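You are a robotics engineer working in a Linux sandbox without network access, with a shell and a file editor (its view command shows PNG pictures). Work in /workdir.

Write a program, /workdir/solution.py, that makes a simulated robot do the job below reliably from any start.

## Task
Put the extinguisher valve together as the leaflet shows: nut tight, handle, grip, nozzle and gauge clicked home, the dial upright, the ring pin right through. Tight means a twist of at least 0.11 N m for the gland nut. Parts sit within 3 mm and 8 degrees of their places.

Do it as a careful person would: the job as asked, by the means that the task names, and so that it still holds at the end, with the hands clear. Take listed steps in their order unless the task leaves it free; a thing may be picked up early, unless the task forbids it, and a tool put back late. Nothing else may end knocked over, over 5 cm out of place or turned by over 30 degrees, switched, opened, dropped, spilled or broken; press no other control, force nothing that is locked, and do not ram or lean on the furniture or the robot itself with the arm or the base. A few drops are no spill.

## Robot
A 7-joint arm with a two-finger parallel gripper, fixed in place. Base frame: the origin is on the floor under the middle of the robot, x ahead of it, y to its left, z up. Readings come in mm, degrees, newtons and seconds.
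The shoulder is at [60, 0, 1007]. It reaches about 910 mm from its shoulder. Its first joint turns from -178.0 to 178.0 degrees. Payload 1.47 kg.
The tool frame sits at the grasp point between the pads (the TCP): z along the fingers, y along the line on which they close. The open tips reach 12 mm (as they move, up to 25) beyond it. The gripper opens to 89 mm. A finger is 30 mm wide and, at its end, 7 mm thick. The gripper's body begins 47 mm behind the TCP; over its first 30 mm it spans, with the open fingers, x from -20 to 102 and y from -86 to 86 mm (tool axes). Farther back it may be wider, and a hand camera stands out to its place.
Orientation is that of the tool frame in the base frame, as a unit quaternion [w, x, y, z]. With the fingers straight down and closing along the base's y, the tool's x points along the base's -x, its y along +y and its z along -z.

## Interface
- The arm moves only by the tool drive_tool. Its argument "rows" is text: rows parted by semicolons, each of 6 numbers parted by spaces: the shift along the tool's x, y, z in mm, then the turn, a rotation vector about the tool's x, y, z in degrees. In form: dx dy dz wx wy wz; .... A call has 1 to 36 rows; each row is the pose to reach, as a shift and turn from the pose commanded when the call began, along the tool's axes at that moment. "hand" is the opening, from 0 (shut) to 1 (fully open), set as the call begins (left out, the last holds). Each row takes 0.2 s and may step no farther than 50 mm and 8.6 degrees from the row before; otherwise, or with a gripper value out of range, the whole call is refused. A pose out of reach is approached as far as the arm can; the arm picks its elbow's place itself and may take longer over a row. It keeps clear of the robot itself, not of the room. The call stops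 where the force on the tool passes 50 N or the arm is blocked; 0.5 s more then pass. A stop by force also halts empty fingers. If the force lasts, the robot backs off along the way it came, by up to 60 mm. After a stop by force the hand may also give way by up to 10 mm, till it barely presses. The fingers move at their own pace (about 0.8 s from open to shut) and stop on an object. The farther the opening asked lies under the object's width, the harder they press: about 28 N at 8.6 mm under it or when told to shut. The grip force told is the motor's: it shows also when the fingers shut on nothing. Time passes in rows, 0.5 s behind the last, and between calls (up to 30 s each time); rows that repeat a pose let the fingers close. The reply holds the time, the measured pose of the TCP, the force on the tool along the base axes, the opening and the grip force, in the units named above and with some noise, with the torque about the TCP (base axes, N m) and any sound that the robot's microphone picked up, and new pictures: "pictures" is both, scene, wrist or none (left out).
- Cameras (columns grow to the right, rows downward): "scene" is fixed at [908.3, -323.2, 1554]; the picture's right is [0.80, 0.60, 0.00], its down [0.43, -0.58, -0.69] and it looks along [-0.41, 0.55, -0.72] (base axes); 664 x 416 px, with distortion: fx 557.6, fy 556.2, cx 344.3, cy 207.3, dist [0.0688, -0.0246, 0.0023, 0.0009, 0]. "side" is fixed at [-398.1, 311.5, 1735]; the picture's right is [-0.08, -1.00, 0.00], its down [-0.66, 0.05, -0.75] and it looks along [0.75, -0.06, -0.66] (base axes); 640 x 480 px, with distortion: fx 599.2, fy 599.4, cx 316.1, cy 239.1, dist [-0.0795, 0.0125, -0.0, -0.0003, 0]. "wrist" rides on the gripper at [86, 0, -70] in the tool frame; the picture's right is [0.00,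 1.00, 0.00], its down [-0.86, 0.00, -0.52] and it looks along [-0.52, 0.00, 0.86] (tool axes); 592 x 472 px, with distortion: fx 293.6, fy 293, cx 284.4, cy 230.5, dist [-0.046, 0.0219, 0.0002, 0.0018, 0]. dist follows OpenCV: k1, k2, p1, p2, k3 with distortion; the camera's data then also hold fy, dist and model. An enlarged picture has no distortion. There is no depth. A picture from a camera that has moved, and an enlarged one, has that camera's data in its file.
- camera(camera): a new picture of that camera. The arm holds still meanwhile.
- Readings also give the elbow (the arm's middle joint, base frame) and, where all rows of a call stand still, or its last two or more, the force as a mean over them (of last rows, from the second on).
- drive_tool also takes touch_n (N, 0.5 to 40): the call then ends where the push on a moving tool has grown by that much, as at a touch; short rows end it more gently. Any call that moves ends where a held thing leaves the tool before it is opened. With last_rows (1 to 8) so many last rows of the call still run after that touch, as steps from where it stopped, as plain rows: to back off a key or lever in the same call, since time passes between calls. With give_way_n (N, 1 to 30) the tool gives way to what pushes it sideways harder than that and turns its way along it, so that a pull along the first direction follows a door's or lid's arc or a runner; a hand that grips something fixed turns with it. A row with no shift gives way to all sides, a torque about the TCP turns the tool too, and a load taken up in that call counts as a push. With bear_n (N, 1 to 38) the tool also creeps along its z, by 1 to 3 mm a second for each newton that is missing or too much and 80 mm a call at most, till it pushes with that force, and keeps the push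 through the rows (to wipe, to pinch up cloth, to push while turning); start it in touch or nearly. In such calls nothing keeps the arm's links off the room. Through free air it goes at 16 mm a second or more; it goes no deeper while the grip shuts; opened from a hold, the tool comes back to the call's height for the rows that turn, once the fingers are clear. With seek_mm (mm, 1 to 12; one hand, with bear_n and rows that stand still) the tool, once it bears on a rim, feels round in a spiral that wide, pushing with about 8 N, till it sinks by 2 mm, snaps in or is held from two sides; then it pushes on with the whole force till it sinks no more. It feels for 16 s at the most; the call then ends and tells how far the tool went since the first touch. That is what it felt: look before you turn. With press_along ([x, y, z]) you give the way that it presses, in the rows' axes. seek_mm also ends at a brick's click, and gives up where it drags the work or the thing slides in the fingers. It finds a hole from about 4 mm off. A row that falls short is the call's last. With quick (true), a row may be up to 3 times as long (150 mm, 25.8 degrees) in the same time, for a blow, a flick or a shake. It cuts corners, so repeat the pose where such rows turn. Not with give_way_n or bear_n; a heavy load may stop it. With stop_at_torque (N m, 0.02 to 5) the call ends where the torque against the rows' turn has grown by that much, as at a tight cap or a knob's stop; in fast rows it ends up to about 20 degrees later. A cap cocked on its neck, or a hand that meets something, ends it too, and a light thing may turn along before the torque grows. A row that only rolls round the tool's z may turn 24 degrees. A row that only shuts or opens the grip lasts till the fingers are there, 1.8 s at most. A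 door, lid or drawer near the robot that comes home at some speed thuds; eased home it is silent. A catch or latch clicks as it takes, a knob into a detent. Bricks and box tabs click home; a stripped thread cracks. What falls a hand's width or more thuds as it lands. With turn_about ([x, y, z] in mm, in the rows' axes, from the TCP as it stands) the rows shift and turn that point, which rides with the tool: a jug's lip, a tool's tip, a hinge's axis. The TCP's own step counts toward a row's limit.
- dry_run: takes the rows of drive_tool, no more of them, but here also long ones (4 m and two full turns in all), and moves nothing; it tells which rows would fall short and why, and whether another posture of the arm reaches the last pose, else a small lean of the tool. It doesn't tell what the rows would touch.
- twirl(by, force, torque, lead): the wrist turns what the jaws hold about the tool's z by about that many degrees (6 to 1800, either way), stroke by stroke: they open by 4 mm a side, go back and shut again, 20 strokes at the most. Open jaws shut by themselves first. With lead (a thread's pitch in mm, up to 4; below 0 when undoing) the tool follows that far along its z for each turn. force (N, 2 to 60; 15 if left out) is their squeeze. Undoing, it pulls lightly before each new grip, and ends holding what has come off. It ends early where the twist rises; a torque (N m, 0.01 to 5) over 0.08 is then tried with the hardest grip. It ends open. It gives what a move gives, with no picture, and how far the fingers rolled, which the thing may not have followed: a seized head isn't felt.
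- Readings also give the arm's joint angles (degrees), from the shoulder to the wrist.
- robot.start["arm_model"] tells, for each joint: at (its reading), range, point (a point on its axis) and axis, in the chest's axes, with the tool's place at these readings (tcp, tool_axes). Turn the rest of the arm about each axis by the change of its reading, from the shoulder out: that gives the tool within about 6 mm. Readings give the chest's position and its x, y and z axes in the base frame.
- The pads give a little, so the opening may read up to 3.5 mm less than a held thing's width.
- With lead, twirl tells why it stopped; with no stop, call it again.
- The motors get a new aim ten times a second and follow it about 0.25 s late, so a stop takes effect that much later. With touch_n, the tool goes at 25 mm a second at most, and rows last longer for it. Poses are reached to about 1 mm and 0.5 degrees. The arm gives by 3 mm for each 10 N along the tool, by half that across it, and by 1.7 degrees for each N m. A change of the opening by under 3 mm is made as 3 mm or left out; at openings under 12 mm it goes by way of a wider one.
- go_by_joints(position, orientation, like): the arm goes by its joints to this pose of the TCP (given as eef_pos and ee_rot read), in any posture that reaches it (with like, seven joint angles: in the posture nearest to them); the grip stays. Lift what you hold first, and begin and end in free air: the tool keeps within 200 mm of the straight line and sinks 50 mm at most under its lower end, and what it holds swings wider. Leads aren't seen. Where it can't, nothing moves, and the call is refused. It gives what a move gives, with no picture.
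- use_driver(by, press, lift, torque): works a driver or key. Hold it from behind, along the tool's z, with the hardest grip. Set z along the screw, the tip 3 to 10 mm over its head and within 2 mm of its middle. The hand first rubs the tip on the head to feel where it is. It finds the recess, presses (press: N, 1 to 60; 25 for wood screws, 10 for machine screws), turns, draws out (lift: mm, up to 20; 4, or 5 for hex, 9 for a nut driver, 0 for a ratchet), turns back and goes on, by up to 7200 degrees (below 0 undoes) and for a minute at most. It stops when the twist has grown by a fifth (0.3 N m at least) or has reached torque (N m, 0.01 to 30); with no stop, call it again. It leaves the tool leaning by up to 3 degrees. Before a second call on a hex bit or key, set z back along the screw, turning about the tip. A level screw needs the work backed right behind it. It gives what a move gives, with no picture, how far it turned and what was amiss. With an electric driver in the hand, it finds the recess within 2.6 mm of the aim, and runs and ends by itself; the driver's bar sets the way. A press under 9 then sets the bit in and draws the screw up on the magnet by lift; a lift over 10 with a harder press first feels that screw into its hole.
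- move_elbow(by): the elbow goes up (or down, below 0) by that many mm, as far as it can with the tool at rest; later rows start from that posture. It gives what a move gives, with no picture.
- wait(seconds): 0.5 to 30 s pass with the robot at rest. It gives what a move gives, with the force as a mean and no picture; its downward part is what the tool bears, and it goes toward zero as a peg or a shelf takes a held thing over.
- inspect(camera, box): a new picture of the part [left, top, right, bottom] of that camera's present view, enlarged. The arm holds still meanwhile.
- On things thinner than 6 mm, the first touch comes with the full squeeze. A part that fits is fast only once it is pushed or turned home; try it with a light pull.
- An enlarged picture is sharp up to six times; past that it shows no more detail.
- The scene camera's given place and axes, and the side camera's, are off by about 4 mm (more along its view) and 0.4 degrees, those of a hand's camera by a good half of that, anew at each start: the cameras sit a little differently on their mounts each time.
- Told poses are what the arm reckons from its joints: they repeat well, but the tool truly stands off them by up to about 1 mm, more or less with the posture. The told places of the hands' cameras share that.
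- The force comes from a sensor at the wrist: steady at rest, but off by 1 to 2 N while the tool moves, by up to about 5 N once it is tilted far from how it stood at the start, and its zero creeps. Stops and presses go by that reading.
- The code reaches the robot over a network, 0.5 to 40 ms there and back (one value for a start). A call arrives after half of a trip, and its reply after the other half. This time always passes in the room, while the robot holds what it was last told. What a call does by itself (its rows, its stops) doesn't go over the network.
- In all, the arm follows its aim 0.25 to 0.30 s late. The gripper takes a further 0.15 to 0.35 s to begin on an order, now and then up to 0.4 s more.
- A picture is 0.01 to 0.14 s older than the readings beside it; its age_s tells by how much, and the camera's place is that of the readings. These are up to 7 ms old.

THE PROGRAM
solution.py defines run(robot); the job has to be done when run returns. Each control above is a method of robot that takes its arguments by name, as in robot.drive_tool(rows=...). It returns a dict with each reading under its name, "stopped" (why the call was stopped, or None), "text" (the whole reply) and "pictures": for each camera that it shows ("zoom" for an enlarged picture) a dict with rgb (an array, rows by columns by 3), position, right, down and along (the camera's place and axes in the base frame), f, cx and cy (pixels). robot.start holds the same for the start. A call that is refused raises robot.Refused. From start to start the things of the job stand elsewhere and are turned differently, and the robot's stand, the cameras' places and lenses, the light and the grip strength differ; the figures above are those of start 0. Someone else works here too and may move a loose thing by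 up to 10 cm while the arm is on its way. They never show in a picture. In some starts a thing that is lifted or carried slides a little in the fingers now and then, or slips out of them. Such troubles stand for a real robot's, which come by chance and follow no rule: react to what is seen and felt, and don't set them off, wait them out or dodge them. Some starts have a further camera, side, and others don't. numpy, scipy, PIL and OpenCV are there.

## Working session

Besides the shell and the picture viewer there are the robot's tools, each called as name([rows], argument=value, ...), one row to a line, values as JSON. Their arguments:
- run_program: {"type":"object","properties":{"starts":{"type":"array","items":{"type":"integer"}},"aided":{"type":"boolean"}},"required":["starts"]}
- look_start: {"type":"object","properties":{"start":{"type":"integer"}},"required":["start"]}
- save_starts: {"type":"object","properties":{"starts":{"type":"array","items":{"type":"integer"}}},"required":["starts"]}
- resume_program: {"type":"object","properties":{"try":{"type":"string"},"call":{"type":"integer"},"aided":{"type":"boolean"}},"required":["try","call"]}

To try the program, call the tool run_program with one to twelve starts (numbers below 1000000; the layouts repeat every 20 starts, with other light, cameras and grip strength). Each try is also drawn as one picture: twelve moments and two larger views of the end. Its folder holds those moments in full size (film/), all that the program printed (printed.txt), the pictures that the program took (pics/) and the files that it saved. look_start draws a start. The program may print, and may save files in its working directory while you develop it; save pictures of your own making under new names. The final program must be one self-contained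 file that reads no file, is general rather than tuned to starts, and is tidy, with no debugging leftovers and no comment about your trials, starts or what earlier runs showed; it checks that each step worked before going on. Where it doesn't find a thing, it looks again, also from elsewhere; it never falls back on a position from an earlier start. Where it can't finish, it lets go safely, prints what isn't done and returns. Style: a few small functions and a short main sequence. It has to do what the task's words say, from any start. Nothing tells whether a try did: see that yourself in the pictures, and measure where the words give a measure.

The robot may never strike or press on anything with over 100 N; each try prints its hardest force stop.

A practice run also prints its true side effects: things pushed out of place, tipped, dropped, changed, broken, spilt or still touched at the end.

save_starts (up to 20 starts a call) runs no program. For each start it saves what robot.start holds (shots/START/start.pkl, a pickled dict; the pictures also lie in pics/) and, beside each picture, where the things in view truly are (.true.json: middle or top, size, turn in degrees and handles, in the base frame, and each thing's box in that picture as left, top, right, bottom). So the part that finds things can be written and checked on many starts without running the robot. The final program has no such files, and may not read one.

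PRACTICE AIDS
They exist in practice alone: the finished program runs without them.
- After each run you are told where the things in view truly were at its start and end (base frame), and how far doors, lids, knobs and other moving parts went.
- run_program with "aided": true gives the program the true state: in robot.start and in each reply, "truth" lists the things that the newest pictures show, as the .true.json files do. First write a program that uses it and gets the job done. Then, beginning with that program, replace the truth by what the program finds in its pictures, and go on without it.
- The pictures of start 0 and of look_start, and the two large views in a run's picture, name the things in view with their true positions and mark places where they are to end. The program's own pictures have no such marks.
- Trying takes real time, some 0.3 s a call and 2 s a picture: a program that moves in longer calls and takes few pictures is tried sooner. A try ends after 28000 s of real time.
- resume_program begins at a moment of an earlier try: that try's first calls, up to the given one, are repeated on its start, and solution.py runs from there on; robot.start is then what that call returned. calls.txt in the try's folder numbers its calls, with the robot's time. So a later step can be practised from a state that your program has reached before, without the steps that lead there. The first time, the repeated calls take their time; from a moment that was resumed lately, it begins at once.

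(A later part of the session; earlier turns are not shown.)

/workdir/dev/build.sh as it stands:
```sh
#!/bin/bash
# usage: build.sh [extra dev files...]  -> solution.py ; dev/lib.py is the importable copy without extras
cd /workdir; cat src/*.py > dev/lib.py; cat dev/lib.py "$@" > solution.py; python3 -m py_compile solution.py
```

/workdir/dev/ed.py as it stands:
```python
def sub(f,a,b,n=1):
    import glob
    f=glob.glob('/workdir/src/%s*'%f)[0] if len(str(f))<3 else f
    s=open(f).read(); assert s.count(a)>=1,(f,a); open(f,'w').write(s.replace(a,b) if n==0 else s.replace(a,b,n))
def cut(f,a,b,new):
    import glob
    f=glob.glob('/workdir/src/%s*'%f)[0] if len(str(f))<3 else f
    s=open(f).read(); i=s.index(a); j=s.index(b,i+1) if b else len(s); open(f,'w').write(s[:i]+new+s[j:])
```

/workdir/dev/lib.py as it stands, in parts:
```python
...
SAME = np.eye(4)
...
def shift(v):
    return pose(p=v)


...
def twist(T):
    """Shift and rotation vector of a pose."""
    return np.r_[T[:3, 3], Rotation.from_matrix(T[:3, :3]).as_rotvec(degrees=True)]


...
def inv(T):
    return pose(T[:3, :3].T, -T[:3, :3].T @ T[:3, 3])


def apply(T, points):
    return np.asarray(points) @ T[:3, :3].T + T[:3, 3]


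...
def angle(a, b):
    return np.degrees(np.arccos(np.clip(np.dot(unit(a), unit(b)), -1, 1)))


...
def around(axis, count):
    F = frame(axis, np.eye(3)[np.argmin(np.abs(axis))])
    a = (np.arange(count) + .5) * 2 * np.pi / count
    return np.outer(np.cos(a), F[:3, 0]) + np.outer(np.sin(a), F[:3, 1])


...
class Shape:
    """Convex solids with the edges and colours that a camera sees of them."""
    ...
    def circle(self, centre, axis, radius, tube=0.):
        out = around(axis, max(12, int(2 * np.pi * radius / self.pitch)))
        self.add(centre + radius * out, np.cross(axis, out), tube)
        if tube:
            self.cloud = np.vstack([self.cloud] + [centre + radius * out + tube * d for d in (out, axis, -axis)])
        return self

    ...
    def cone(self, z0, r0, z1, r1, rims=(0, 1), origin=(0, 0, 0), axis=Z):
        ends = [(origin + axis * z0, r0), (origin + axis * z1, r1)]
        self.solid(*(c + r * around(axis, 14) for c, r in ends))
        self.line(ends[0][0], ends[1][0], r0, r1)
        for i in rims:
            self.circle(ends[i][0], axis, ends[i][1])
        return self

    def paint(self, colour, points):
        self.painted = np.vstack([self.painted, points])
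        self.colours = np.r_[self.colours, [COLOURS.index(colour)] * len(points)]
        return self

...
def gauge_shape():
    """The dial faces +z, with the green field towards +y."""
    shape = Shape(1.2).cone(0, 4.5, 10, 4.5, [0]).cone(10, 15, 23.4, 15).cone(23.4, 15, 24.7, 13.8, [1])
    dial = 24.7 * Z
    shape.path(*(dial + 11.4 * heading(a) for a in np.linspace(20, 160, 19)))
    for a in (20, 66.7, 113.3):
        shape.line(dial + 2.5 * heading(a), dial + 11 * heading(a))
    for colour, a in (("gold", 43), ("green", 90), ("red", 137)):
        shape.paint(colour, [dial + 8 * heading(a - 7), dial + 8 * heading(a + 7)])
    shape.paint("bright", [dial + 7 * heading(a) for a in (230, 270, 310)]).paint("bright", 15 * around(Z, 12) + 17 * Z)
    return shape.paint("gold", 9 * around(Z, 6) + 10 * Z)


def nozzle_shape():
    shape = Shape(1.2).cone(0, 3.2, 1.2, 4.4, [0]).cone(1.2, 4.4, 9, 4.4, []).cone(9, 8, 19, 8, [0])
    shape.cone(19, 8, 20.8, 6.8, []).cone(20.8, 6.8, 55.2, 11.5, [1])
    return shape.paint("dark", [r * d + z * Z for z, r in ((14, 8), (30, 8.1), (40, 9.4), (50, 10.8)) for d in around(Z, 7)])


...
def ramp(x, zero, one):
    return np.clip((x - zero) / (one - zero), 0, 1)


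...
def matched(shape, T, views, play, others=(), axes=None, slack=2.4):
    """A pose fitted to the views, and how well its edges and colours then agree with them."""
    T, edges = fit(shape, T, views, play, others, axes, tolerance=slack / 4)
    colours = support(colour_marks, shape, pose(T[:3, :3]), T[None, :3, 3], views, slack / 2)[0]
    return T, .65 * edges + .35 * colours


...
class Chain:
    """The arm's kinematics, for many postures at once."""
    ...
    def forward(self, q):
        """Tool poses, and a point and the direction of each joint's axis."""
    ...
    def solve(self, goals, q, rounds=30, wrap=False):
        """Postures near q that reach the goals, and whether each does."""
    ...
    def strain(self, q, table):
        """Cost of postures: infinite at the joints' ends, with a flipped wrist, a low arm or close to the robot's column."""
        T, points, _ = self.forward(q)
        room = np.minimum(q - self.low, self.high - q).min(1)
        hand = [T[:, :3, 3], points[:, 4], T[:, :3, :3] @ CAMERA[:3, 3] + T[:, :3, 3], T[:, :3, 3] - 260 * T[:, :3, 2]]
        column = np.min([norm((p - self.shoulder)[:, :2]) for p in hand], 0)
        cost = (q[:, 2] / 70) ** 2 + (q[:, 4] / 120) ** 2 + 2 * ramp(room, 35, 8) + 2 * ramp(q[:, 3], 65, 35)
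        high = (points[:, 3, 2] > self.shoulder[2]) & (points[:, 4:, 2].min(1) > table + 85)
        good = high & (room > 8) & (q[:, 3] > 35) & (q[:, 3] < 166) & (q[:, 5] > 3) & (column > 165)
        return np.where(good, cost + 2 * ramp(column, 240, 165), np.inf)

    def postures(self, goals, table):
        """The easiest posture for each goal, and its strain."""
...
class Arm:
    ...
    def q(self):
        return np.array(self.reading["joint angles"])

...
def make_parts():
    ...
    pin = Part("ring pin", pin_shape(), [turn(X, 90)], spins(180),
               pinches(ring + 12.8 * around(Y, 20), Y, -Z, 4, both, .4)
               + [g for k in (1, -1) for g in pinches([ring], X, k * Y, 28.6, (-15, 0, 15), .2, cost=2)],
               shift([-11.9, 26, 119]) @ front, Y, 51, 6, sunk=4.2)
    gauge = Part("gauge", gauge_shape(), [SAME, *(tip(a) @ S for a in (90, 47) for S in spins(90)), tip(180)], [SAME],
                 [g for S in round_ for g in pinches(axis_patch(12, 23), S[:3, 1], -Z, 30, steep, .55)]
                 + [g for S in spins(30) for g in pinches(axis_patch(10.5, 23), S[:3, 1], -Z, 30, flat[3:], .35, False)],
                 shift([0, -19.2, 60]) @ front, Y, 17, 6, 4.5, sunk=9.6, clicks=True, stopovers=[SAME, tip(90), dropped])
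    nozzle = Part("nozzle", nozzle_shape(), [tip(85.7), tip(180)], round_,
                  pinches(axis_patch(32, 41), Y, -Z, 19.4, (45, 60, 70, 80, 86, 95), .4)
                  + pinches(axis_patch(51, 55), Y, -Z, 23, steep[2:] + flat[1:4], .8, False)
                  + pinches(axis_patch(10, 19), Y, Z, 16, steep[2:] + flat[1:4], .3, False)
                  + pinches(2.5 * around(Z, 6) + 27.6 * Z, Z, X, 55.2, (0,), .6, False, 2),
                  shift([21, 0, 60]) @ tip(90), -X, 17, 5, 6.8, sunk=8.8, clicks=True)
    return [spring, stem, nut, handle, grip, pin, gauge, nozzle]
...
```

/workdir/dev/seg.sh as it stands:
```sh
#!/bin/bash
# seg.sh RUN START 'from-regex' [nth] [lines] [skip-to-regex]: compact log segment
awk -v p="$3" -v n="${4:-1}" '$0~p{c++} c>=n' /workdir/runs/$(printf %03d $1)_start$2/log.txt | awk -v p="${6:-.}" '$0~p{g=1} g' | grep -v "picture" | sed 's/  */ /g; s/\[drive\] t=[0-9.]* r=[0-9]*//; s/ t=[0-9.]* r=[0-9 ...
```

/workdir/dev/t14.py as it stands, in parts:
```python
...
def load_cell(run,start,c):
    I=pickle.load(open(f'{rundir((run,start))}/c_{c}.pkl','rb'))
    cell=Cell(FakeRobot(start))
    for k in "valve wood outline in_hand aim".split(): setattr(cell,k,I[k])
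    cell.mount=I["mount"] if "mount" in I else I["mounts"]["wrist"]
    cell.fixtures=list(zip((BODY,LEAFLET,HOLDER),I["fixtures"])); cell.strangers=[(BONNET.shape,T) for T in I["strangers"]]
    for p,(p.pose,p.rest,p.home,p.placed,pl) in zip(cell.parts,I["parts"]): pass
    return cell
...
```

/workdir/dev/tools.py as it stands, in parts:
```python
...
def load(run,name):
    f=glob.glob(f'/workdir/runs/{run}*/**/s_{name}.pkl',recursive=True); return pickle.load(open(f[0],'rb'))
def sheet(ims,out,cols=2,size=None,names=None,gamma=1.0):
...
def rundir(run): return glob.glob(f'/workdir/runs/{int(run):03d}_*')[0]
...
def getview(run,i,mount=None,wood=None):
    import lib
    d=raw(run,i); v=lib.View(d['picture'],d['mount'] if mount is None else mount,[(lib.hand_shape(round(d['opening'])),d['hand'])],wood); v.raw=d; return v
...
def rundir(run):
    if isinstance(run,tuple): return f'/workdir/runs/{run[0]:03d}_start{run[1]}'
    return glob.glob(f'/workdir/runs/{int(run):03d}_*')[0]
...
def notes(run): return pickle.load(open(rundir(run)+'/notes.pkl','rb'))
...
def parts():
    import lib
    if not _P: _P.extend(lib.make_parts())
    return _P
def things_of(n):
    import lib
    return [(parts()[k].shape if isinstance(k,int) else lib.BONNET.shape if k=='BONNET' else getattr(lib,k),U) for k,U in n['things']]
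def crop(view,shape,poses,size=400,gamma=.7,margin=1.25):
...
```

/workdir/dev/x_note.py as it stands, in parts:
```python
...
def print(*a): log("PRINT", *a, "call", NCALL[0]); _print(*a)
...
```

View /workdir/v/a.png

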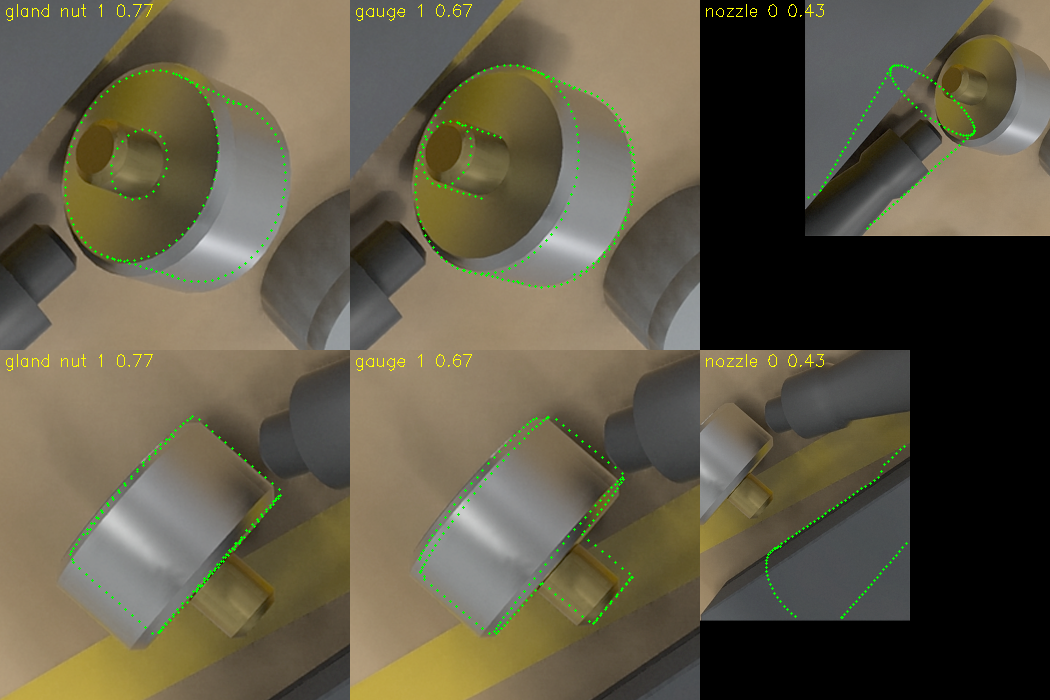

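```bash
cd /workdir; grep -nE "^(PLAN|CHECK|PRINT|  DRAG|  final|  pregr)" runs/027_start18/log.txt | awk -F: '$1>780' | head -24 | cut -c1-150;  W=135 dev/seg.sh 27 18 'PLAN nozzle' 1 62 'inhand'
```

```text
782:PRINT no free way was found; trying again call 659
795:CHECKPOINT gauge 670
805:PLAN gauge rest 0 SEAT 3.9 w 30 tilts [14, 75] at [304.   1.  12.] call 679
811:  pregrasp gauge p163 0.97 moved [ 0.3 -0.  -0.1] turn [ 0.   0.  -0.1] err [-0.6 -0.   0. ] tilt 0/0
852:  final gauge p168 0.89 moved [-0.1 -0.5  0.4] turn [ 0.2  0.1 -0.6] err [0.2 0.1 0.6] tilt 90/90
853:CHECKPOINT nozzle 719
858:PLAN nozzle rest 0 SEAT 2.0 w 19.4 tilts [44, 45] at [220. -64.  36.] call 723
864:  pregrasp nozzle p171 0.71 moved [2.  1.3 0. ] turn [ 0. -0. -0.] err [-2.  -1.1  1.2] tilt 0/0
918:PRINT the nozzle did not go in; trying again call 771
932:CHECKPOINT nozzle 783
1013:PLAN nozzle rest 0 SEAT 6.1 w 19.4 tilts [15, 17] at [ 153. -126.   27.] call 862
1018:  pregrasp nozzle p215 0.42 moved [ 0.1 -0.1 -0. ] turn [0. 0. 0.] err [-372.8  223.7    1. ] tilt 0/86
1023:PRINT the nozzle was not gripped properly; trying again call 870
1025:CHECKPOINT nozzle 871
1100:PLAN nozzle rest 0 SEAT 6.3 w 19.4 tilts [14, 15] at [ 153. -126.   27.] call 945
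1105:  pregrasp nozzle p250 0.41 moved [-0.  -0.3 -0. ] turn [0. 0. 0.] err [-372.6  223.9    1. ] tilt 0/86
1106:PRINT the nozzle is no longer where it was; trying again call 949
1134:CHECKPOINT nozzle 976
1216:PLAN nozzle rest 0 SEAT 6.6 w 19.4 tilts [15, 17] at [ 137. -102.   27.] call 1056
1221:  pregrasp nozzle p299 0.62 moved [-2.6  2.1  0. ] turn [ 0.1 -0.   0. ] err [-354.1  198.     1. ] tilt 0/86
1227:PRINT the nozzle was not gripped properly; trying again call 1065
1229:CHECKPOINT nozzle 1066
1307:PLAN nozzle rest 0 SEAT 7.1 w 19.4 tilts [15, 17] at [ 137. -103.   27.] call 1142
1312:  pregrasp nozzle p334 0.41 moved [ 0.  -0.2  0. ] turn [ 0. -0.  0.] err [-356.5  200.6    1. ] tilt 0/86
 inhand nozzle p172 0.88 moved [0.4 0.1 -0.9] turn [0.1 -0.2 0] err [0.2 -1.5 1.2] tilt 90/90
 host p174 0.00 moved [0.2 0.4 -0.8] turn [-0 0 0]
 741  [82.8 0.9 79.5] w 20.0 F [-1.6 1.5 -2.1] | [66 -0 60] 90/-176.0 tool [2 1.1 25.5] 
 742  [82.1 -0 79.3] w 20.0 F [-1.5 1.8 -2] | [66 -2 60] 90/-176.0 tool [2.5 2.2 24.9] 
 743  [73.6 0 79.8] w 20.0 F [-0.8 2 -2.2] | [57 -1 60] 89/-177.0 tool [2.6 1.2 25.6] st 6
 left 7.7 call 743
 744  [73.5 -0.2 80.1] w 20.0 F [2.1 1.7 -2.5] | [57 -2 60] 89/-177.0 tool [2.7 2 25.7] 
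 745  [73.4 -0.2 80.2] w 20.0 F [6.1 2.3 -2.4] | [57 -2 60] 88/-177.0 tool [2.7 2.1 25.7] 
 746  [73.3 -0.4 80.7] w 20.0 F [9.4 2.4 -2.3] | [57 -2 60] 88/-178.0 tool [3 1.9 26] 
 747  [73.1 -0.5 81.1] w 20.0 F [-0.8 1.5 -1.9] | [57 -2 60] 88/-178.0 tool [3.5 1.8 26.2] 
 748  [73 -0.7 80.6] w 20.0 F [-0.6 1.9 -2.3] | [57 -2 60] 88/-178.0 tool [3 1.7 25.8] st 3
 left 7.6 call 748
 749  [73 -0.8 81.2] w 20.0 F [2.1 1.6 -2] | [57 -2 60] 88/-178.0 tool [3.5 1.4 26.2] 
 750  [73.1 -1 81.5] w 20.0 F [6.1 2.2 -1.7] | [57 -2 61] 87/-178.0 tool [2.8 1.4 25.8] 
 751  [73 -1 81.4] w 20.0 F [8.9 2.1 -1.1] | [57 -2 61] 88/-178.0 tool [2.7 1.4 25.7] 
 752  [73.2 -0.7 81.5] w 20.0 F [-0.6 1.8 -2.4] | [57 -2 61] 88/-178.0 tool [2.8 1.5 25.9] 
 753  [73 -0.8 81.6] w 20.0 F [-0.8 2 -1.9] | [57 -2 61] 88/-178.0 tool [2.8 1.5 25.8] st 3
 left 7.8 call 753
 754  [81.8 -0.5 81.2] w 20.0 F [-1.4 1.7 -2.1] | [66 -2 61] 88/-178.0 tool [2.9 1.8 25.4] 
 755  [82.7 -0.2 79.6] w 20.0 F [-1.4 1.7 -2.2] | [66 -2 60] 89/-177.0 tool [2.4 1.8 25.5] 
 inhand nozzle p175 0.99 moved [0.3 0 0] turn [0 0.1 0] err [0.3 -2 0.8] tilt 89/90
 host p177 0.00 moved [0.1 0.3 -0.6] turn [0 0 0]
 759  [82.9 -0.1 80] w 20.0 F [-1.4 1.7 -2.2] | [66 -2 60] 89/-177.0 tool [2.5 1.9 25.9] 
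 760  [73.1 0.3 79.9] w 20.0 F [-0.5 2.2 -1.8] | [57 -1 60] 89/-177.0 tool [2.9 1.4 25.3] st 6
 left 7.7 call 760
 761  [72.9 0.1 80.2] w 20.0 F [2.1 1.7 -2.1] | [57 -1 60] 88/-178.0 tool [3.2 1.2 25.4] 
 762  [73.3 -0.3 80.7] w 20.0 F [6 2.3 -1.9] | [57 -1 60] 88/-178.0 tool [3 0.9 26] 
 763  [73.1 -0.4 81.1] w 20.0 F [9.2 2.7 -2.8] | [57 -1 60] 87/-179.0 tool [3.4 0.9 26.2] 
 764  [73.3 -0.3 81.2] w 20.0 F [-0.6 1.7 -2.1] | [57 -2 60] 88/-179.0 tool [3.5 1.9 26.4] 
 765  [73.3 -0.8 81.8] w 20.0 F [-0.8 2.1 -2.3] | [57 -2 61] 87/-179.0 tool [3.3 1.5 26.1] st 3
 left 8.0 call 765
 766  [73.1 -0.8 81] w 20.0 F [2.2 2 -2.6] | [57 -2 60] 87/-179.0 tool [3.5 1.5 26.1] 
 767  [72.9 -1 81.4] w 20.0 F [6.5 2.8 -3] | [57 -2 60] 87/-180.0 tool [3.6 1.3 26.3] 
 768  [72.8 -1 82.5] w 20.0 F [9.3 2.7 -2.7] | [57 -2 61] 85/180.0 tool [3.7 1.4 26.3] 
 769  [72.9 -0.9 81.5] w 20.0 F [-0.6 1.7 -1.6] | [57 -2 60] 86/180.0 tool [3.7 1.5 26.4] 
 770  [72.7 -1 81.7] w 20.0 F [-0.8 2 -2] | [57 -2 60] 85/179.0 tool [3.7 1.4 26.4] st 3
 left 7.9 call 770
 771  [81.4 -0.7 81.2] w 20.0 F [-1.6 1.9 -2.1] | [66 -2 60] 85/180.0 tool [3.8 1.5 25.8] 
PRINT the nozzle did not go in; trying again call 771
 772  [81.6 -1.4 231.3] w 20.0 F [-1.4 1.9 -2.5] | [66 -2 210] 85/180.0 tool [3.7 0.9 26] 
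 773 [go_by] [-226.1 119.8 244.5] w 19.7 F [-0.4 -2.8 1.3] | [-219 99 229] 3/75.0 tool [4.9 -0.2 26.7] 
 774  [-225.1 119.3 65.3] w 19.7 F [-0.7 -2.8 0.7] | [-218 99 50] 4/75.0 tool [4.5 -0.4 26.2] 
 inhand nozzle p178 0.97 moved [0.1 -0.1 0.4] turn [0 0.1 0] err [0.5 -1 1] tilt 4/0
 778  [-225 119.2 63.6] w 19.7 F [-0.7 -2.8 0.7] | [-218 99 48] 4/75.0 tool [4.2 -0.3 26.3] 
 779  [-226.5 119.8 63.6] w 19.7 F [-0.8 -2.7 0.6] | [-219 100 48] 3/75.0 tool [4.3 -0.8 26.1] 
 780  [-226.9 119.7 43.2] w 19.7 F [-0.7 -2.4 1] | [-220 99 28] 3/75.0 tool [5 0 26.2] st 9
 781  [-226.9 119.7 43.2] w 28.1 F [-0.8 -2.5 0.6] | [-220 99 28] 2/75.0 
 782  [-235.5 146.6 71.5] w 28.1 F [-0.6 -2.7 0.4] | [-220 99 28] 2/75.0 
 783  [-239.7 157.6 85.1] w 28.1 F [-0.8 -2.6 0.2] | [-219 98 27] 0/75.0 [('out of reach, approached as far as the arm can', 'row 2 (ro
CHECKPOINT nozzle 783
 784  [-239.3 127.6 178.3] w 28.1 F [-1 -2.6 0.9] | [-219 97 28] 1/75.0 
 785 [go_by] [-247.6 187.1 227.5] w 28.1 F [-0.7 -2.8 1.1] | [-219 98 28] 0/75.0 
 786 [go_by] [-260.8 169.5 248.9] w 28.1 F [0.6 -1.8 0.8] | [-219 98 28] 0/75.0 
 787 [go_by] [-284.2 49.8 176.5] w 28.1 F [0.4 0.1 0.3] | [-219 98 28] 0/75.0 
 788  [-284 49.3 121] w 28.1 F [0.4 -0.3 -0.1] | [-219 98 28] 0/75.0 
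 789  [-283.5 49.3 121.3] w 88.8 F [0.8 -0.1 0.1] | [-219 98 28] 0/75.0 
 791  [-283.7 49.3 124.7] w 88.8 F [0.6 -0 -0.1] | [-219 98 28] 0/75.0 
 792 [go_by] [-224.1 25 106.8] w 88.8 F [0.3 -0.9 0.9] | [-219 98 28] 0/75.0 
 793 [go_by] [-186.8 69.6 143.2] w 88.8 F [-0.5 0.8 0.4] | [-219 98 28] 0/75.0 
 795 [go_by] [-374.7 -177.8 235] w 88.8 F [0.8 -1.1 0.2] | [-219 98 28] 0/75.0 
 797 [go_by] [-295.1 4.9 277.8] w 88.8 F [0.5 -1 0.8] | [-219 98 28] 0/75.0 
 799 [go_by] [-89.7 -101.5 277.5] w 88.8 F [0.5 -2.7 0.9] | [-219 98 28] 0/75.0 
```

```bash
cd /workdir; awk '/CHECKPOINT nozzle 871/{g=1} g' runs/027_start18/log.txt | grep picture | head -36 | tr -d ' \n' | sed 's/picture/p/g'; echo; dev/py dev/t14.py 27 18 871 218 s
```

```text
875[p216]877[p217]882[p218]884[p219]886[p220]888[p221]890[p222]892[p223]895[p224]897[p225]899[p226]901[p227]903[p228]905[p229]907[p230]909[p231]911[p232]913[p233]915[p234]917[p235]919[p236]921[p237]923[p238]925[p239]927[p240]929[p241]931[p242]933[p243]935[p244]937[p245]939[p246]941[p247]943[p248]945[p249]949[p250]954[p251]
outline 5 [array([0., 0., 0.]), array([ 40., 153.,   0.]), array([191., -58.,  -0.])]
[-282. -200.   -0.] [438.  208.   17.8]
bonnet 0 0.93 [360.  49.   8.]
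bonnet 0 0.92 [360. -21.   8.]
bonnet 0 0.92 [360. 119.   9.]
nozzle 0 0.46 [ 150. -112.   36.]
nozzle 0 0.46 [231.  -5.  36.]
nozzle 0 0.45 [164. -53.  36.]
nozzle 0 0.45 [221. -64.  36.]
nozzle 0 0.43 [ 149. -128.   27.]
nozzle 0 0.43 [ 223. -123.   27.]
{'valve spring': [0.0, 1.0, 76.0], 'valve stem': [0.0, 0.0, 101.0], 'ring pin': [-12.0, -11.0, 120.0], 'gland nut': [0.0, 0.0, 98.0], 'carrying handle': [-33.0, 0.0, 105.0], 'squeeze grip': [-30.0, 0.0, 132.0], 'pressure gauge': [0.0, -32.0, 61.0], 'nozzle': [-219.0, 98.0, 28.0]}
```

View /workdir/v/a.png

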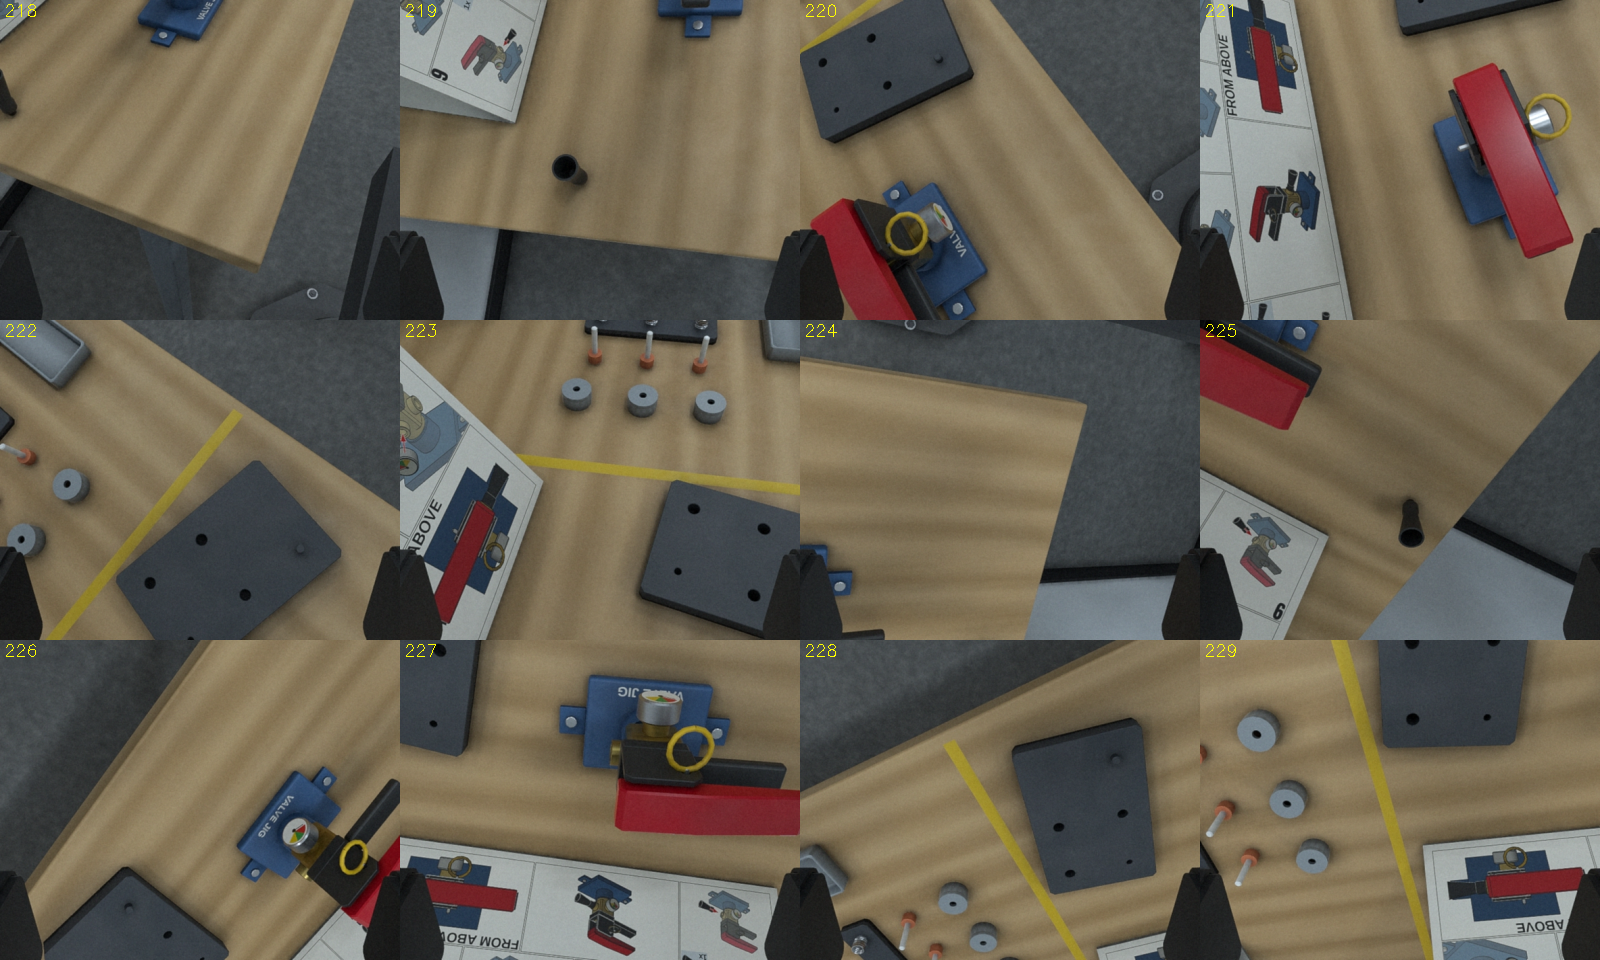

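```bash
cd /workdir; cat > dev/t25.py <<'E'
from tools import *
from lib import *
r=(27,18); N=notes(r); ims=[];names=[]
for n in N:
    if n['pic'] in (171,172,175) and n['what'] in ('pregrasp','inhand'):
        v=getview(r,n['pic'],None,n['wood']); sh=parts()[n['part']].shape
        if n['what']=='pregrasp':
            for d in (0*Z,*2.5*around(Z,4)):
                T,s=matched(sh,shift(d)@n['before'],[v],(1.2,1.2,.5,.3,.3,1.5),things_of(n)); print(d.round(1),'%.2f'%s,(T-n['before'])[:3,3].round(1))
            T,s=matched(sh,n['before'],[v],(1.5,1.5,.5,3,3,1.5),things_of(n)); print('loose %.2f'%s,twist(inv(n['before'])@T).round(1))
            print('before tilt',angle(n['before'][:3,2],Z))
        else:
            pads=n['hand']@shift(15*Z)
            T,s=matched(sh,n['before'],[v],(1.5,.6,1.5,3,1.5,3),things_of(n),pads); print('%.2f'%s,twist(inv(pads)@T@inv(n['before'])@pads).round(1),'tip',apply(inv(n['valve']),T[:3,3]).round(1),apply(inv(n['valve']),n['T'][:3,3]).round(1))
        ims.append(crop(v,sh,[n['T'],n['before'],T],520))
sheet(ims,'v/a.png',3)
E
dev/py dev/t25.py
```

```text
[0. 0. 0.] 0.56 [-0.   1.1 -0. ]
[1.8 1.8 0. ] 0.69 [1.3 1.6 0. ]
[-1.8  1.8  0. ] 0.62 [-1.3  1.4 -0. ]
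[-1.8 -1.8 -0. ] 0.70 [-1.5 -1.9 -0. ]
[ 1.8 -1.8  0. ] 0.71 [ 1.3 -2.   0. ]
loose 0.62 [ 0.1  0.1 -0.  -1.6  0.3  0. ]
before tilt 0.00011459665254114654
0.87 [ 1.  -0.   0.3 -0.1 -0.2 -0.4] tip [38.5  0.1 58.9] [38.4  0.4 58.9]
0.99 [ 0.2  0.  -0.2  0.1  0.1 -0.1] tip [38.3 -0.3 59.3] [38.3 -0.3 59.3]
```

View /workdir/v/a.png

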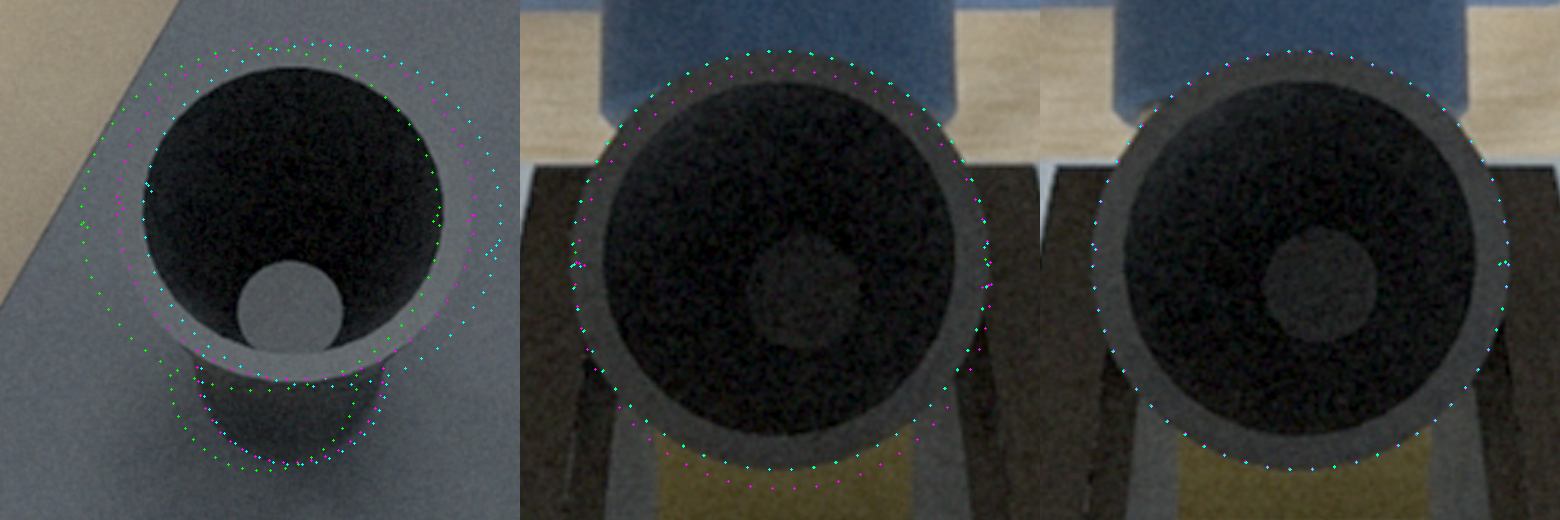

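```bash
cd /workdir; grep -nE "^(PLAN|CHECK|PRINT|  DRAG|  final|  pregr)" runs/027_start1/log.txt | awk -F: '$1>870' | grep -v CHECK | head -22 | cut -c1-150;  W=150 dev/seg.sh 27 1 'CHECKPOINT grip 757' 1 14; grep -n -B4 -A3 -E "passed 50|50 N|force on the tool pass" runs/027_start14/log.txt | head -20 | cut -c1-200
```

```text
890:PLAN grip rest 0 SEAT 5.6 w 27.8 tilts [14, 15] at [-172.  -86.    7.] call 763
892:PRINT the way to a hold is out of reach; trying again call 764
899:PLAN grip rest 0 SEAT 6.6 w 27.8 tilts [14, 15] at [-172.  -86.    7.] call 769
901:PRINT the way to a hold is out of reach; trying again call 770
934:PLAN grip rest 0 SEAT 7.0 w 27.8 tilts [0, 0] at [-174.  -85.    8.] call 801
939:  pregrasp grip p192 0.92 moved [ 0.5  0.3 -0.1] turn [ 0.   0.  -0.5] err [0.4 0.8 0.4] tilt 0/0
1005:PRINT the grip did not go in; trying again call 860
1023:PLAN grip rest 0 SEAT 7.1 w 27.8 tilts [15, 15] at [-174.  -85.    8.] call 875
1028:  pregrasp grip p204 0.85 moved [-0.9 -0.1 -0. ] turn [ 0.  -0.   0.1] err [0.8 1.6 0.7] tilt 0/0
1034:PRINT the grip slipped out of the fingers; trying again call 884
1041:  final grip p206 0.27 moved [ 0.2  0.2 -0.6] turn [0.3 1.1 0.4] err [-143.   -80.7 -117.1] tilt 90/1
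1072:PLAN grip rest 2 STOPOVER 9.6 w 15.8 tilts [0, 48] at [-173.  -82.   13.] call 919
1077:  pregrasp grip p221 0.95 moved [ 1. -0. -0.] turn [ 0.  -0.1  0. ] err [0.4 1.2 0.7] tilt 90/90
1102:PLAN grip rest 0 SEAT 4.0 w 27.8 tilts [0, 0] at [-196. -103.    8.] call 945
1107:  pregrasp grip p227 0.92 moved [ 0.4  0.8 -0.1] turn [ 0.   0.  -0.9] err [0.1 0.8 0.7] tilt 0/0
1170:PRINT the grip did not go in; trying again call 1003
1215:PLAN grip rest 0 SEAT 4.8 w 27.8 tilts [30, 30] at [-196. -103.    8.] call 1045
1221:  pregrasp grip p251 0.83 moved [ 0.4  0.5 -0.1] turn [ 0.   0.1 -0.7] err [-0.7  1.1  0.7] tilt 0/0
1228:PRINT the grip slipped out of the fingers; trying again call 1056
1235:  final grip p253 0.29 moved [-0.9  0.3 -0.6] turn [-0.3  1.6  0.4] err [-165.3 -102.6 -123.1] tilt 0/2
1266:PLAN grip rest 0 SEAT 5.0 w 27.8 tilts [0, 0] at [-194. -103.    8.] call 1091
1271:  pregrasp grip p268 0.94 moved [-0.7  0.8 -0.1] turn [-0.  -0.   0.1] err [-0.4  0.2  0.7] tilt 0/0
CHECKPOINT grip 757
 758  [-172 -82 133.7] w 37.1 F [-0 -0.3 0.7] | [-173 -84 8] 0/-140.0 
 759 [go_by] [-225 -118.6 145.8] w 37.1 F [-0.4 -0.5 0.8] | [-173 -84 8] 0/-140.0 
 760  [-225.1 -118.8 145.7] w 88.9 F [-0.2 -0.7 0.6] | [-173 -84 8] 0/-140.0 
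 762 [go_by] [-132.1 -132.5 145.9] w 88.9 F [-0.4 -0.6 0.7] | [-173 -84 8] 0/-140.0 
PLAN grip rest 0 SEAT 5.6 w 27.8 tilts [14, 15] at [-172 -86 7] call 763
 764  [-132 -132.7 145.8] w 36.4 F [-0.3 -0.6 0.8] | [-173 -84 8] 0/-140.0 
PRINT the way to a hold is out of reach; trying again call 764
CHECKPOINT grip 764
 765 [go_by] [-225.3 -117.5 146] w 36.4 F [-0.3 -0.7 0.8] | [-173 -84 8] 0/-140.0 
 766  [-225.2 -117.5 145.9] w 88.9 F [-0.1 -0.8 0.8] | [-173 -84 8] 0/-140.0 
 768 [go_by] [-131.5 -131.7 146] w 88.9 F [-0.3 -0.7 1.5] | [-173 -84 8] 0/-140.0 
PLAN grip rest 0 SEAT 6.6 w 27.8 tilts [14, 15] at [-172 -86 7] call 769
 770  [-131.6 -131.8 146] w 36.7 F [-0 -0.8 1.2] | [-173 -84 8] 0/-140.0 
325-    277 [drive] t=513.9 r=443 [ 26.    0.6 158.6] w 28.0 F [-1.6 -4.3 27.4] | [-29.   1. 135.] 4/-45.0 tool [-47.5   0.1  35.8]   
326-    278 [drive] t=515.1 r=444 [ 26.    0.6 158.6] w 28.0 F [-1.3 -4.7 31.8] | [-29.   1. 135.] 4/-45.0 tool [-47.5   0.1  35.8]   
327-    279 [drive] t=516.2 r=445 [ 26.    0.6 158.6] w 28.0 F [-0.9 -4.6 34.6] | [-29.   1. 135.] 4/-45.0 tool [-47.5   0.2  35.8]   
328-    280 [drive] t=517.4 r=446 [ 25.9   0.6 158.5] w 28.0 F [-0.7 -5.2 39. ] | [-29.   1. 135.] 4/-45.0 tool [-47.6   0.2  35.5]   
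329:    281 [drive] t=518.4 r=447 [ 25.9  -0.  157. ] w 28.0 F [ 0.3 -2.3 38.8] | [-29.   0. 135.] 3/-45.0 tool [-48.8   0.5  34. ]  stopped in row 3: the force on the tool passed its limit at  [('sto
330:    282 [drive] t=519.2 r=448 [ 26.1   0.3 156.8] w 28.0 F [-0.3  0.2  3. ] | [-29.   0. 135.] 3/-45.0 tool [-49.    0.7  33.8]   [('stops so far', '1, the hardest at 50 N')]
331-  pressed -3.5  call 282
332:    283 [drive] t=520.4 r=448 [ 26.4   0.1 174.6] w 28.0 F [ 0.4  0.3 -0.8] | [-29.   1. 153.] 3/-45.0 tool [-48.7  -0.2  33.6]   [('stops so far', '1, the hardest at 50 N')]
333-PRINT the grip did not go in; trying again call 283
334:    284 [drive] t=521.2 r=449 [ 26.4   0.8 187.9] w 28.0 F [0.  0.3 0. ] | [-29.   1. 166.] 3/-45.0 tool [-48.6   0.5  33.9]   [('stops so far', '1, the hardest at 50 N')]
335:    285 [go_by] t=522.9 r=451 [-153.2  -63.4  186.6] w 28.0 F [ 0.   0.6 -0.3] | [-168. -117.  162.] 1/29.0 tool [-48.2   0.5  37. ]   [('stops so far', '1, the hardest at 50 N')]
336:    286 [drive] t=528.6 r=456 [-152.5  -62.9   57.8] w 28.0 F [0.1 0.5 0.1] | [-167. -117.   33.] 1/29.0 tool [-48.4   1.2  37.3]   [('stops so far', '1, the hardest at 50 N')]
337-    287 [picture 70]
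338-  inhand grip p70 0.72 moved [ 0.  -0.6  3. ] turn [-0.   1.8  0.2] err [ 0.9 -0.4  1.1] tilt 1/2
339-    288 [picture 71]
340-    289 [picture 72]
341:    290 [drive] t=529.7 r=458 [-152.5  -63.    54.9] w 28.0 F [0.  0.4 0.4] | [-167. -117.   29.] 2/29.0 tool [-48.9   1.1  37.1]   [('stops so far', '1, the hardest at 50 N')]
342:    291 [drive] t=532.1 r=460 [-152.   -63.    33.5] w 28.0 F [0.3 0.7 1.6] | [-167. -117.    8.] 1/29.0 tool [-48.9   0.6  37. ]   [('stops so far', '1, the hardest at 50 N')]
343:    292 [drive] t=533.4 r=461 [-150.8  -63.3   33.1] w 37.2 F [-0.1  0.4  0.2] | [-167. -117.    7.] 0/29.0   [('stops so far', '1, the hardest at 50 N')]
344:    293 [drive] t=534.8 r=462 [-148.7  -54.5   72.9] w 37.2 F [0.2 0.5 0.2] | [-167. -117.    7.] 0/29.0   [('stops so far', '1, the hardest at 50 N')]
```

```bash
cd /workdir; cat dev/t23.py; cat > dev/t26.py <<'E'
from tools import *
from lib import *
from t14 import load_cell
cell=load_cell(27,1,764); I=pickle.load(open(rundir((27,1))+'/c_764.pkl','rb')); pl=I['parts'][4][4]
cell.chain=Chain(I['start'])
T=pl['poses'][0]@pl['grasp']; q=pl['postures'][0]; print(q.round(0),cell.chain.low,cell.chain.high)
near=shift(-45*T[:3,2])@T
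for n in (30,60,200):
    p,r=cell.chain.solve([near],q,n); print(p.round(0),r,twist(inv(near)@cell.chain.forward(p)[0][0]).round(1))
print(cell.chain.postures([T,near],750))
E
dev/py dev/t26.py
```

```text
"""t23.py RUN START CHECKPOINT PART: replay choose_plan"""
from tools import *
from lib import *
from t14 import load_cell
from t11 import desc
import time
run,start,c,pi=map(int,sys.argv[1:5])
cell=load_cell(run,start,c); p=cell.parts[pi]
print('pose',apply(inv(cell.valve),apply(p.pose,p.shape.middle)).round(0),'axis',(p.pose[:3,2]@cell.valve[:3,:3]).round(2),'r',norm((p.pose[:3,3]-cell.chain.shoulder)[:2]).round(),'bottom',round(bottom(p.shape,p.pose)-cell.table,1),'shoulder',apply(inv(cell.valve),cell.chain.shoulder).round())
print([(apply(inv(cell.valve),apply(T,s.middle)).round(0).tolist()) for s,T in cell.things(p) if norm(apply(T,s.middle)-p.pose[:3,3])<200])
here=Site(cell,p,p.pose)
ok=[(round(float((g.costs+here.rate(n).min(0)).min()),1),int(angle((p.pose@g.grasp)[:3,2],-Z)),int(angle(g.grasp[:3,2],-Z)),int(angle((p.pose@g.grasp)[:3,1],Z))) for n,g in enumerate(p.holds) if np.isfinite(here.rate(n)).any()]
print(len(p.holds),np.isfinite(here.strain).any(1).sum(),sorted(ok)[:12])
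t=time.time()
try: print(desc(choose_plan(cell,p)),time.time()-t)
except Trouble as e: print(e)
[ 47.   5.  -9. 153.  11.   7. 167.] [-175. -116. -175.   -3. -175.  -95. -175.] [175. 118. 175. 181. 175. 178. 175.]
[[ 48.  -7. -13. 156.  -1.  15. 175.]] [False] [-0.  -0.   0.  -0.  -0.  -0.4]
[[ 47.  -7. -12. 156.  -0.  15. 175.]] [False] [-0.  -0.   0.  -0.  -0.  -0.1]
[[ 46.  -7. -11. 156.  -0.  15. 175.]] [ True] [-0. -0.  0. -0. -0. -0.]
(array([[ 45.69,   4.35,  -8.32, 154.37,  11.19,   6.45, 166.62],
       [ 34.57,  -6.53,   1.21, 156.22,   4.5 ,  15.38, 171.71]]), array([1.99,  inf]))
```

```bash
cd /workdir; dev/py - <<'E'
from ed import *
sub(2,"shape = Shape(1.2).cone(0, 4.5, 10, 4.5, [0]).cone(10, 15, 23.4, 15).cone(23.4, 15, 24.7, 13.8, [1])",
"shape = Shape(1.2).cone(0, 3.3, 1.2, 4.5, [0]).cone(1.2, 4.5, 10, 4.5, [1])\n    shape.cone(10, 13.8, 11.3, 15, [0]).cone(11.3, 15, 23.4, 15).cone(23.4, 15, 24.7, 13.8, [1])")
sub(2,"return shape.paint(\"gold\", 9 * around(Z, 6) + 10 * Z)","return shape.paint(\"gold\", [*4.5 * around(Z, 4) + 4 * Z, 0 * Z])")
sub(2,".cone(20.8, 6.8, 55.2, 11.5, [1])",".cone(20.8, 6.8, 55.2, 11.5, [1]).circle(55.2 * Z, Z, 9.7)")
sub(3,"return T, .65 * edges + .35 * colours","return T, .65 * edges + .35 * colours * ramp(edges, .1, .4)")
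sub(4,"(room > 8)","(room > 12)")
sub(4,"2 * ramp(room, 35, 8)","2 * ramp(room, 35, 12)")
sub(5,"[tip(85.7), tip(180)], round_","[tip(85.7), tip(180), SAME], round_")
sub(5,"shift([21, 0, 60]) @ tip(90), -X, 17, 5, 6.8, sunk=8.8, clicks=True)","shift([21, 0, 60]) @ tip(90), -X, 17, 3, 6.8, sunk=8.8, clicks=True, stopovers=[tip(85.7), tip(180)])")
E
bash dev/build.sh dev/x_log.py dev/x_note.py; dev/py dev/t16.py 27 13 118 37 2 gauge | cut -c1-200; cp v/a.png v/b.png;  awk '/CHECKPOINT gauge 615/{g=1} g' runs/027_start13/log.txt | grep picture | head -3; dev/py dev/t16.py 27 13 615 142 6 | cut -c1-200
```

```text
{'name': 'pressure gauge', 'centre': [812.0, 74.0, 765.0], 'size': [30.0, 30.0, 25.0], 'yaw': 60.0, 'tilt': 90, 'foot_top_z': [747.0, 782.0]}
rest 0 14 [('0.43', [2.0, -2.0, -6.0], np.float64(0.0))]
rest 1 38 [('0.74', [3.0, -5.0, -1.0], np.float64(0.0))]
rest 2 14 []
gland nut 1 0.81 [ 3.5 -4.8 -1.2] tilt 90.0
gauge 1 0.56 [-1.4 -1.9  0.4] tilt 90.0
nozzle 0 0.40 [-42.1 -10.3  12.8] tilt 85.7
    620 [picture 142]
    624 [picture 143]
    628 [picture 144]
{'name': 'pressure gauge', 'centre': [840.0, 66.0, 762.0], 'size': [30.0, 30.0, 25.0], 'yaw': 168.0, 'tilt': 180, 'foot_top_z': [750.0, 775.0]}
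rest 0 35 [('0.49', [23.0, -37.0, 1.0], np.float64(0.0)), ('0.47', [-6.0, 3.0, 1.0], np.float64(0.0))]
rest 1 24 [('0.39', [24.0, -34.0, 3.0], np.float64(0.0))]
rest 2 22 [('0.37', [24.0, -34.0, 4.0], np.float64(0.0))]
rest 3 24 [('0.44', [24.0, -35.0, 3.0], np.float64(0.0))]
rest 4 22 [('0.40', [24.0, -34.0, 4.0], np.float64(0.0))]
rest 5 32 [('0.49', [27.0, -35.0, 0.0], np.float64(0.0))]
rest 6 30 [('0.48', [30.0, -34.0, 1.0], np.float64(0.0))]
rest 7 32 [('0.50', [24.0, -35.0, 0.0], np.float64(0.0))]
rest 8 32 [('0.37', [-5.0, 0.0, 1.0], np.float64(0.0)), ('0.36', [21.0, -31.0, 1.0], np.float64(0.0))]
rest 9 3 [('0.65', [-3.0, 2.0, 1.0], np.float64(0.0))]
bonnet 0 0.69 [-0.3  0.6 -2.2] tilt 0.0
```

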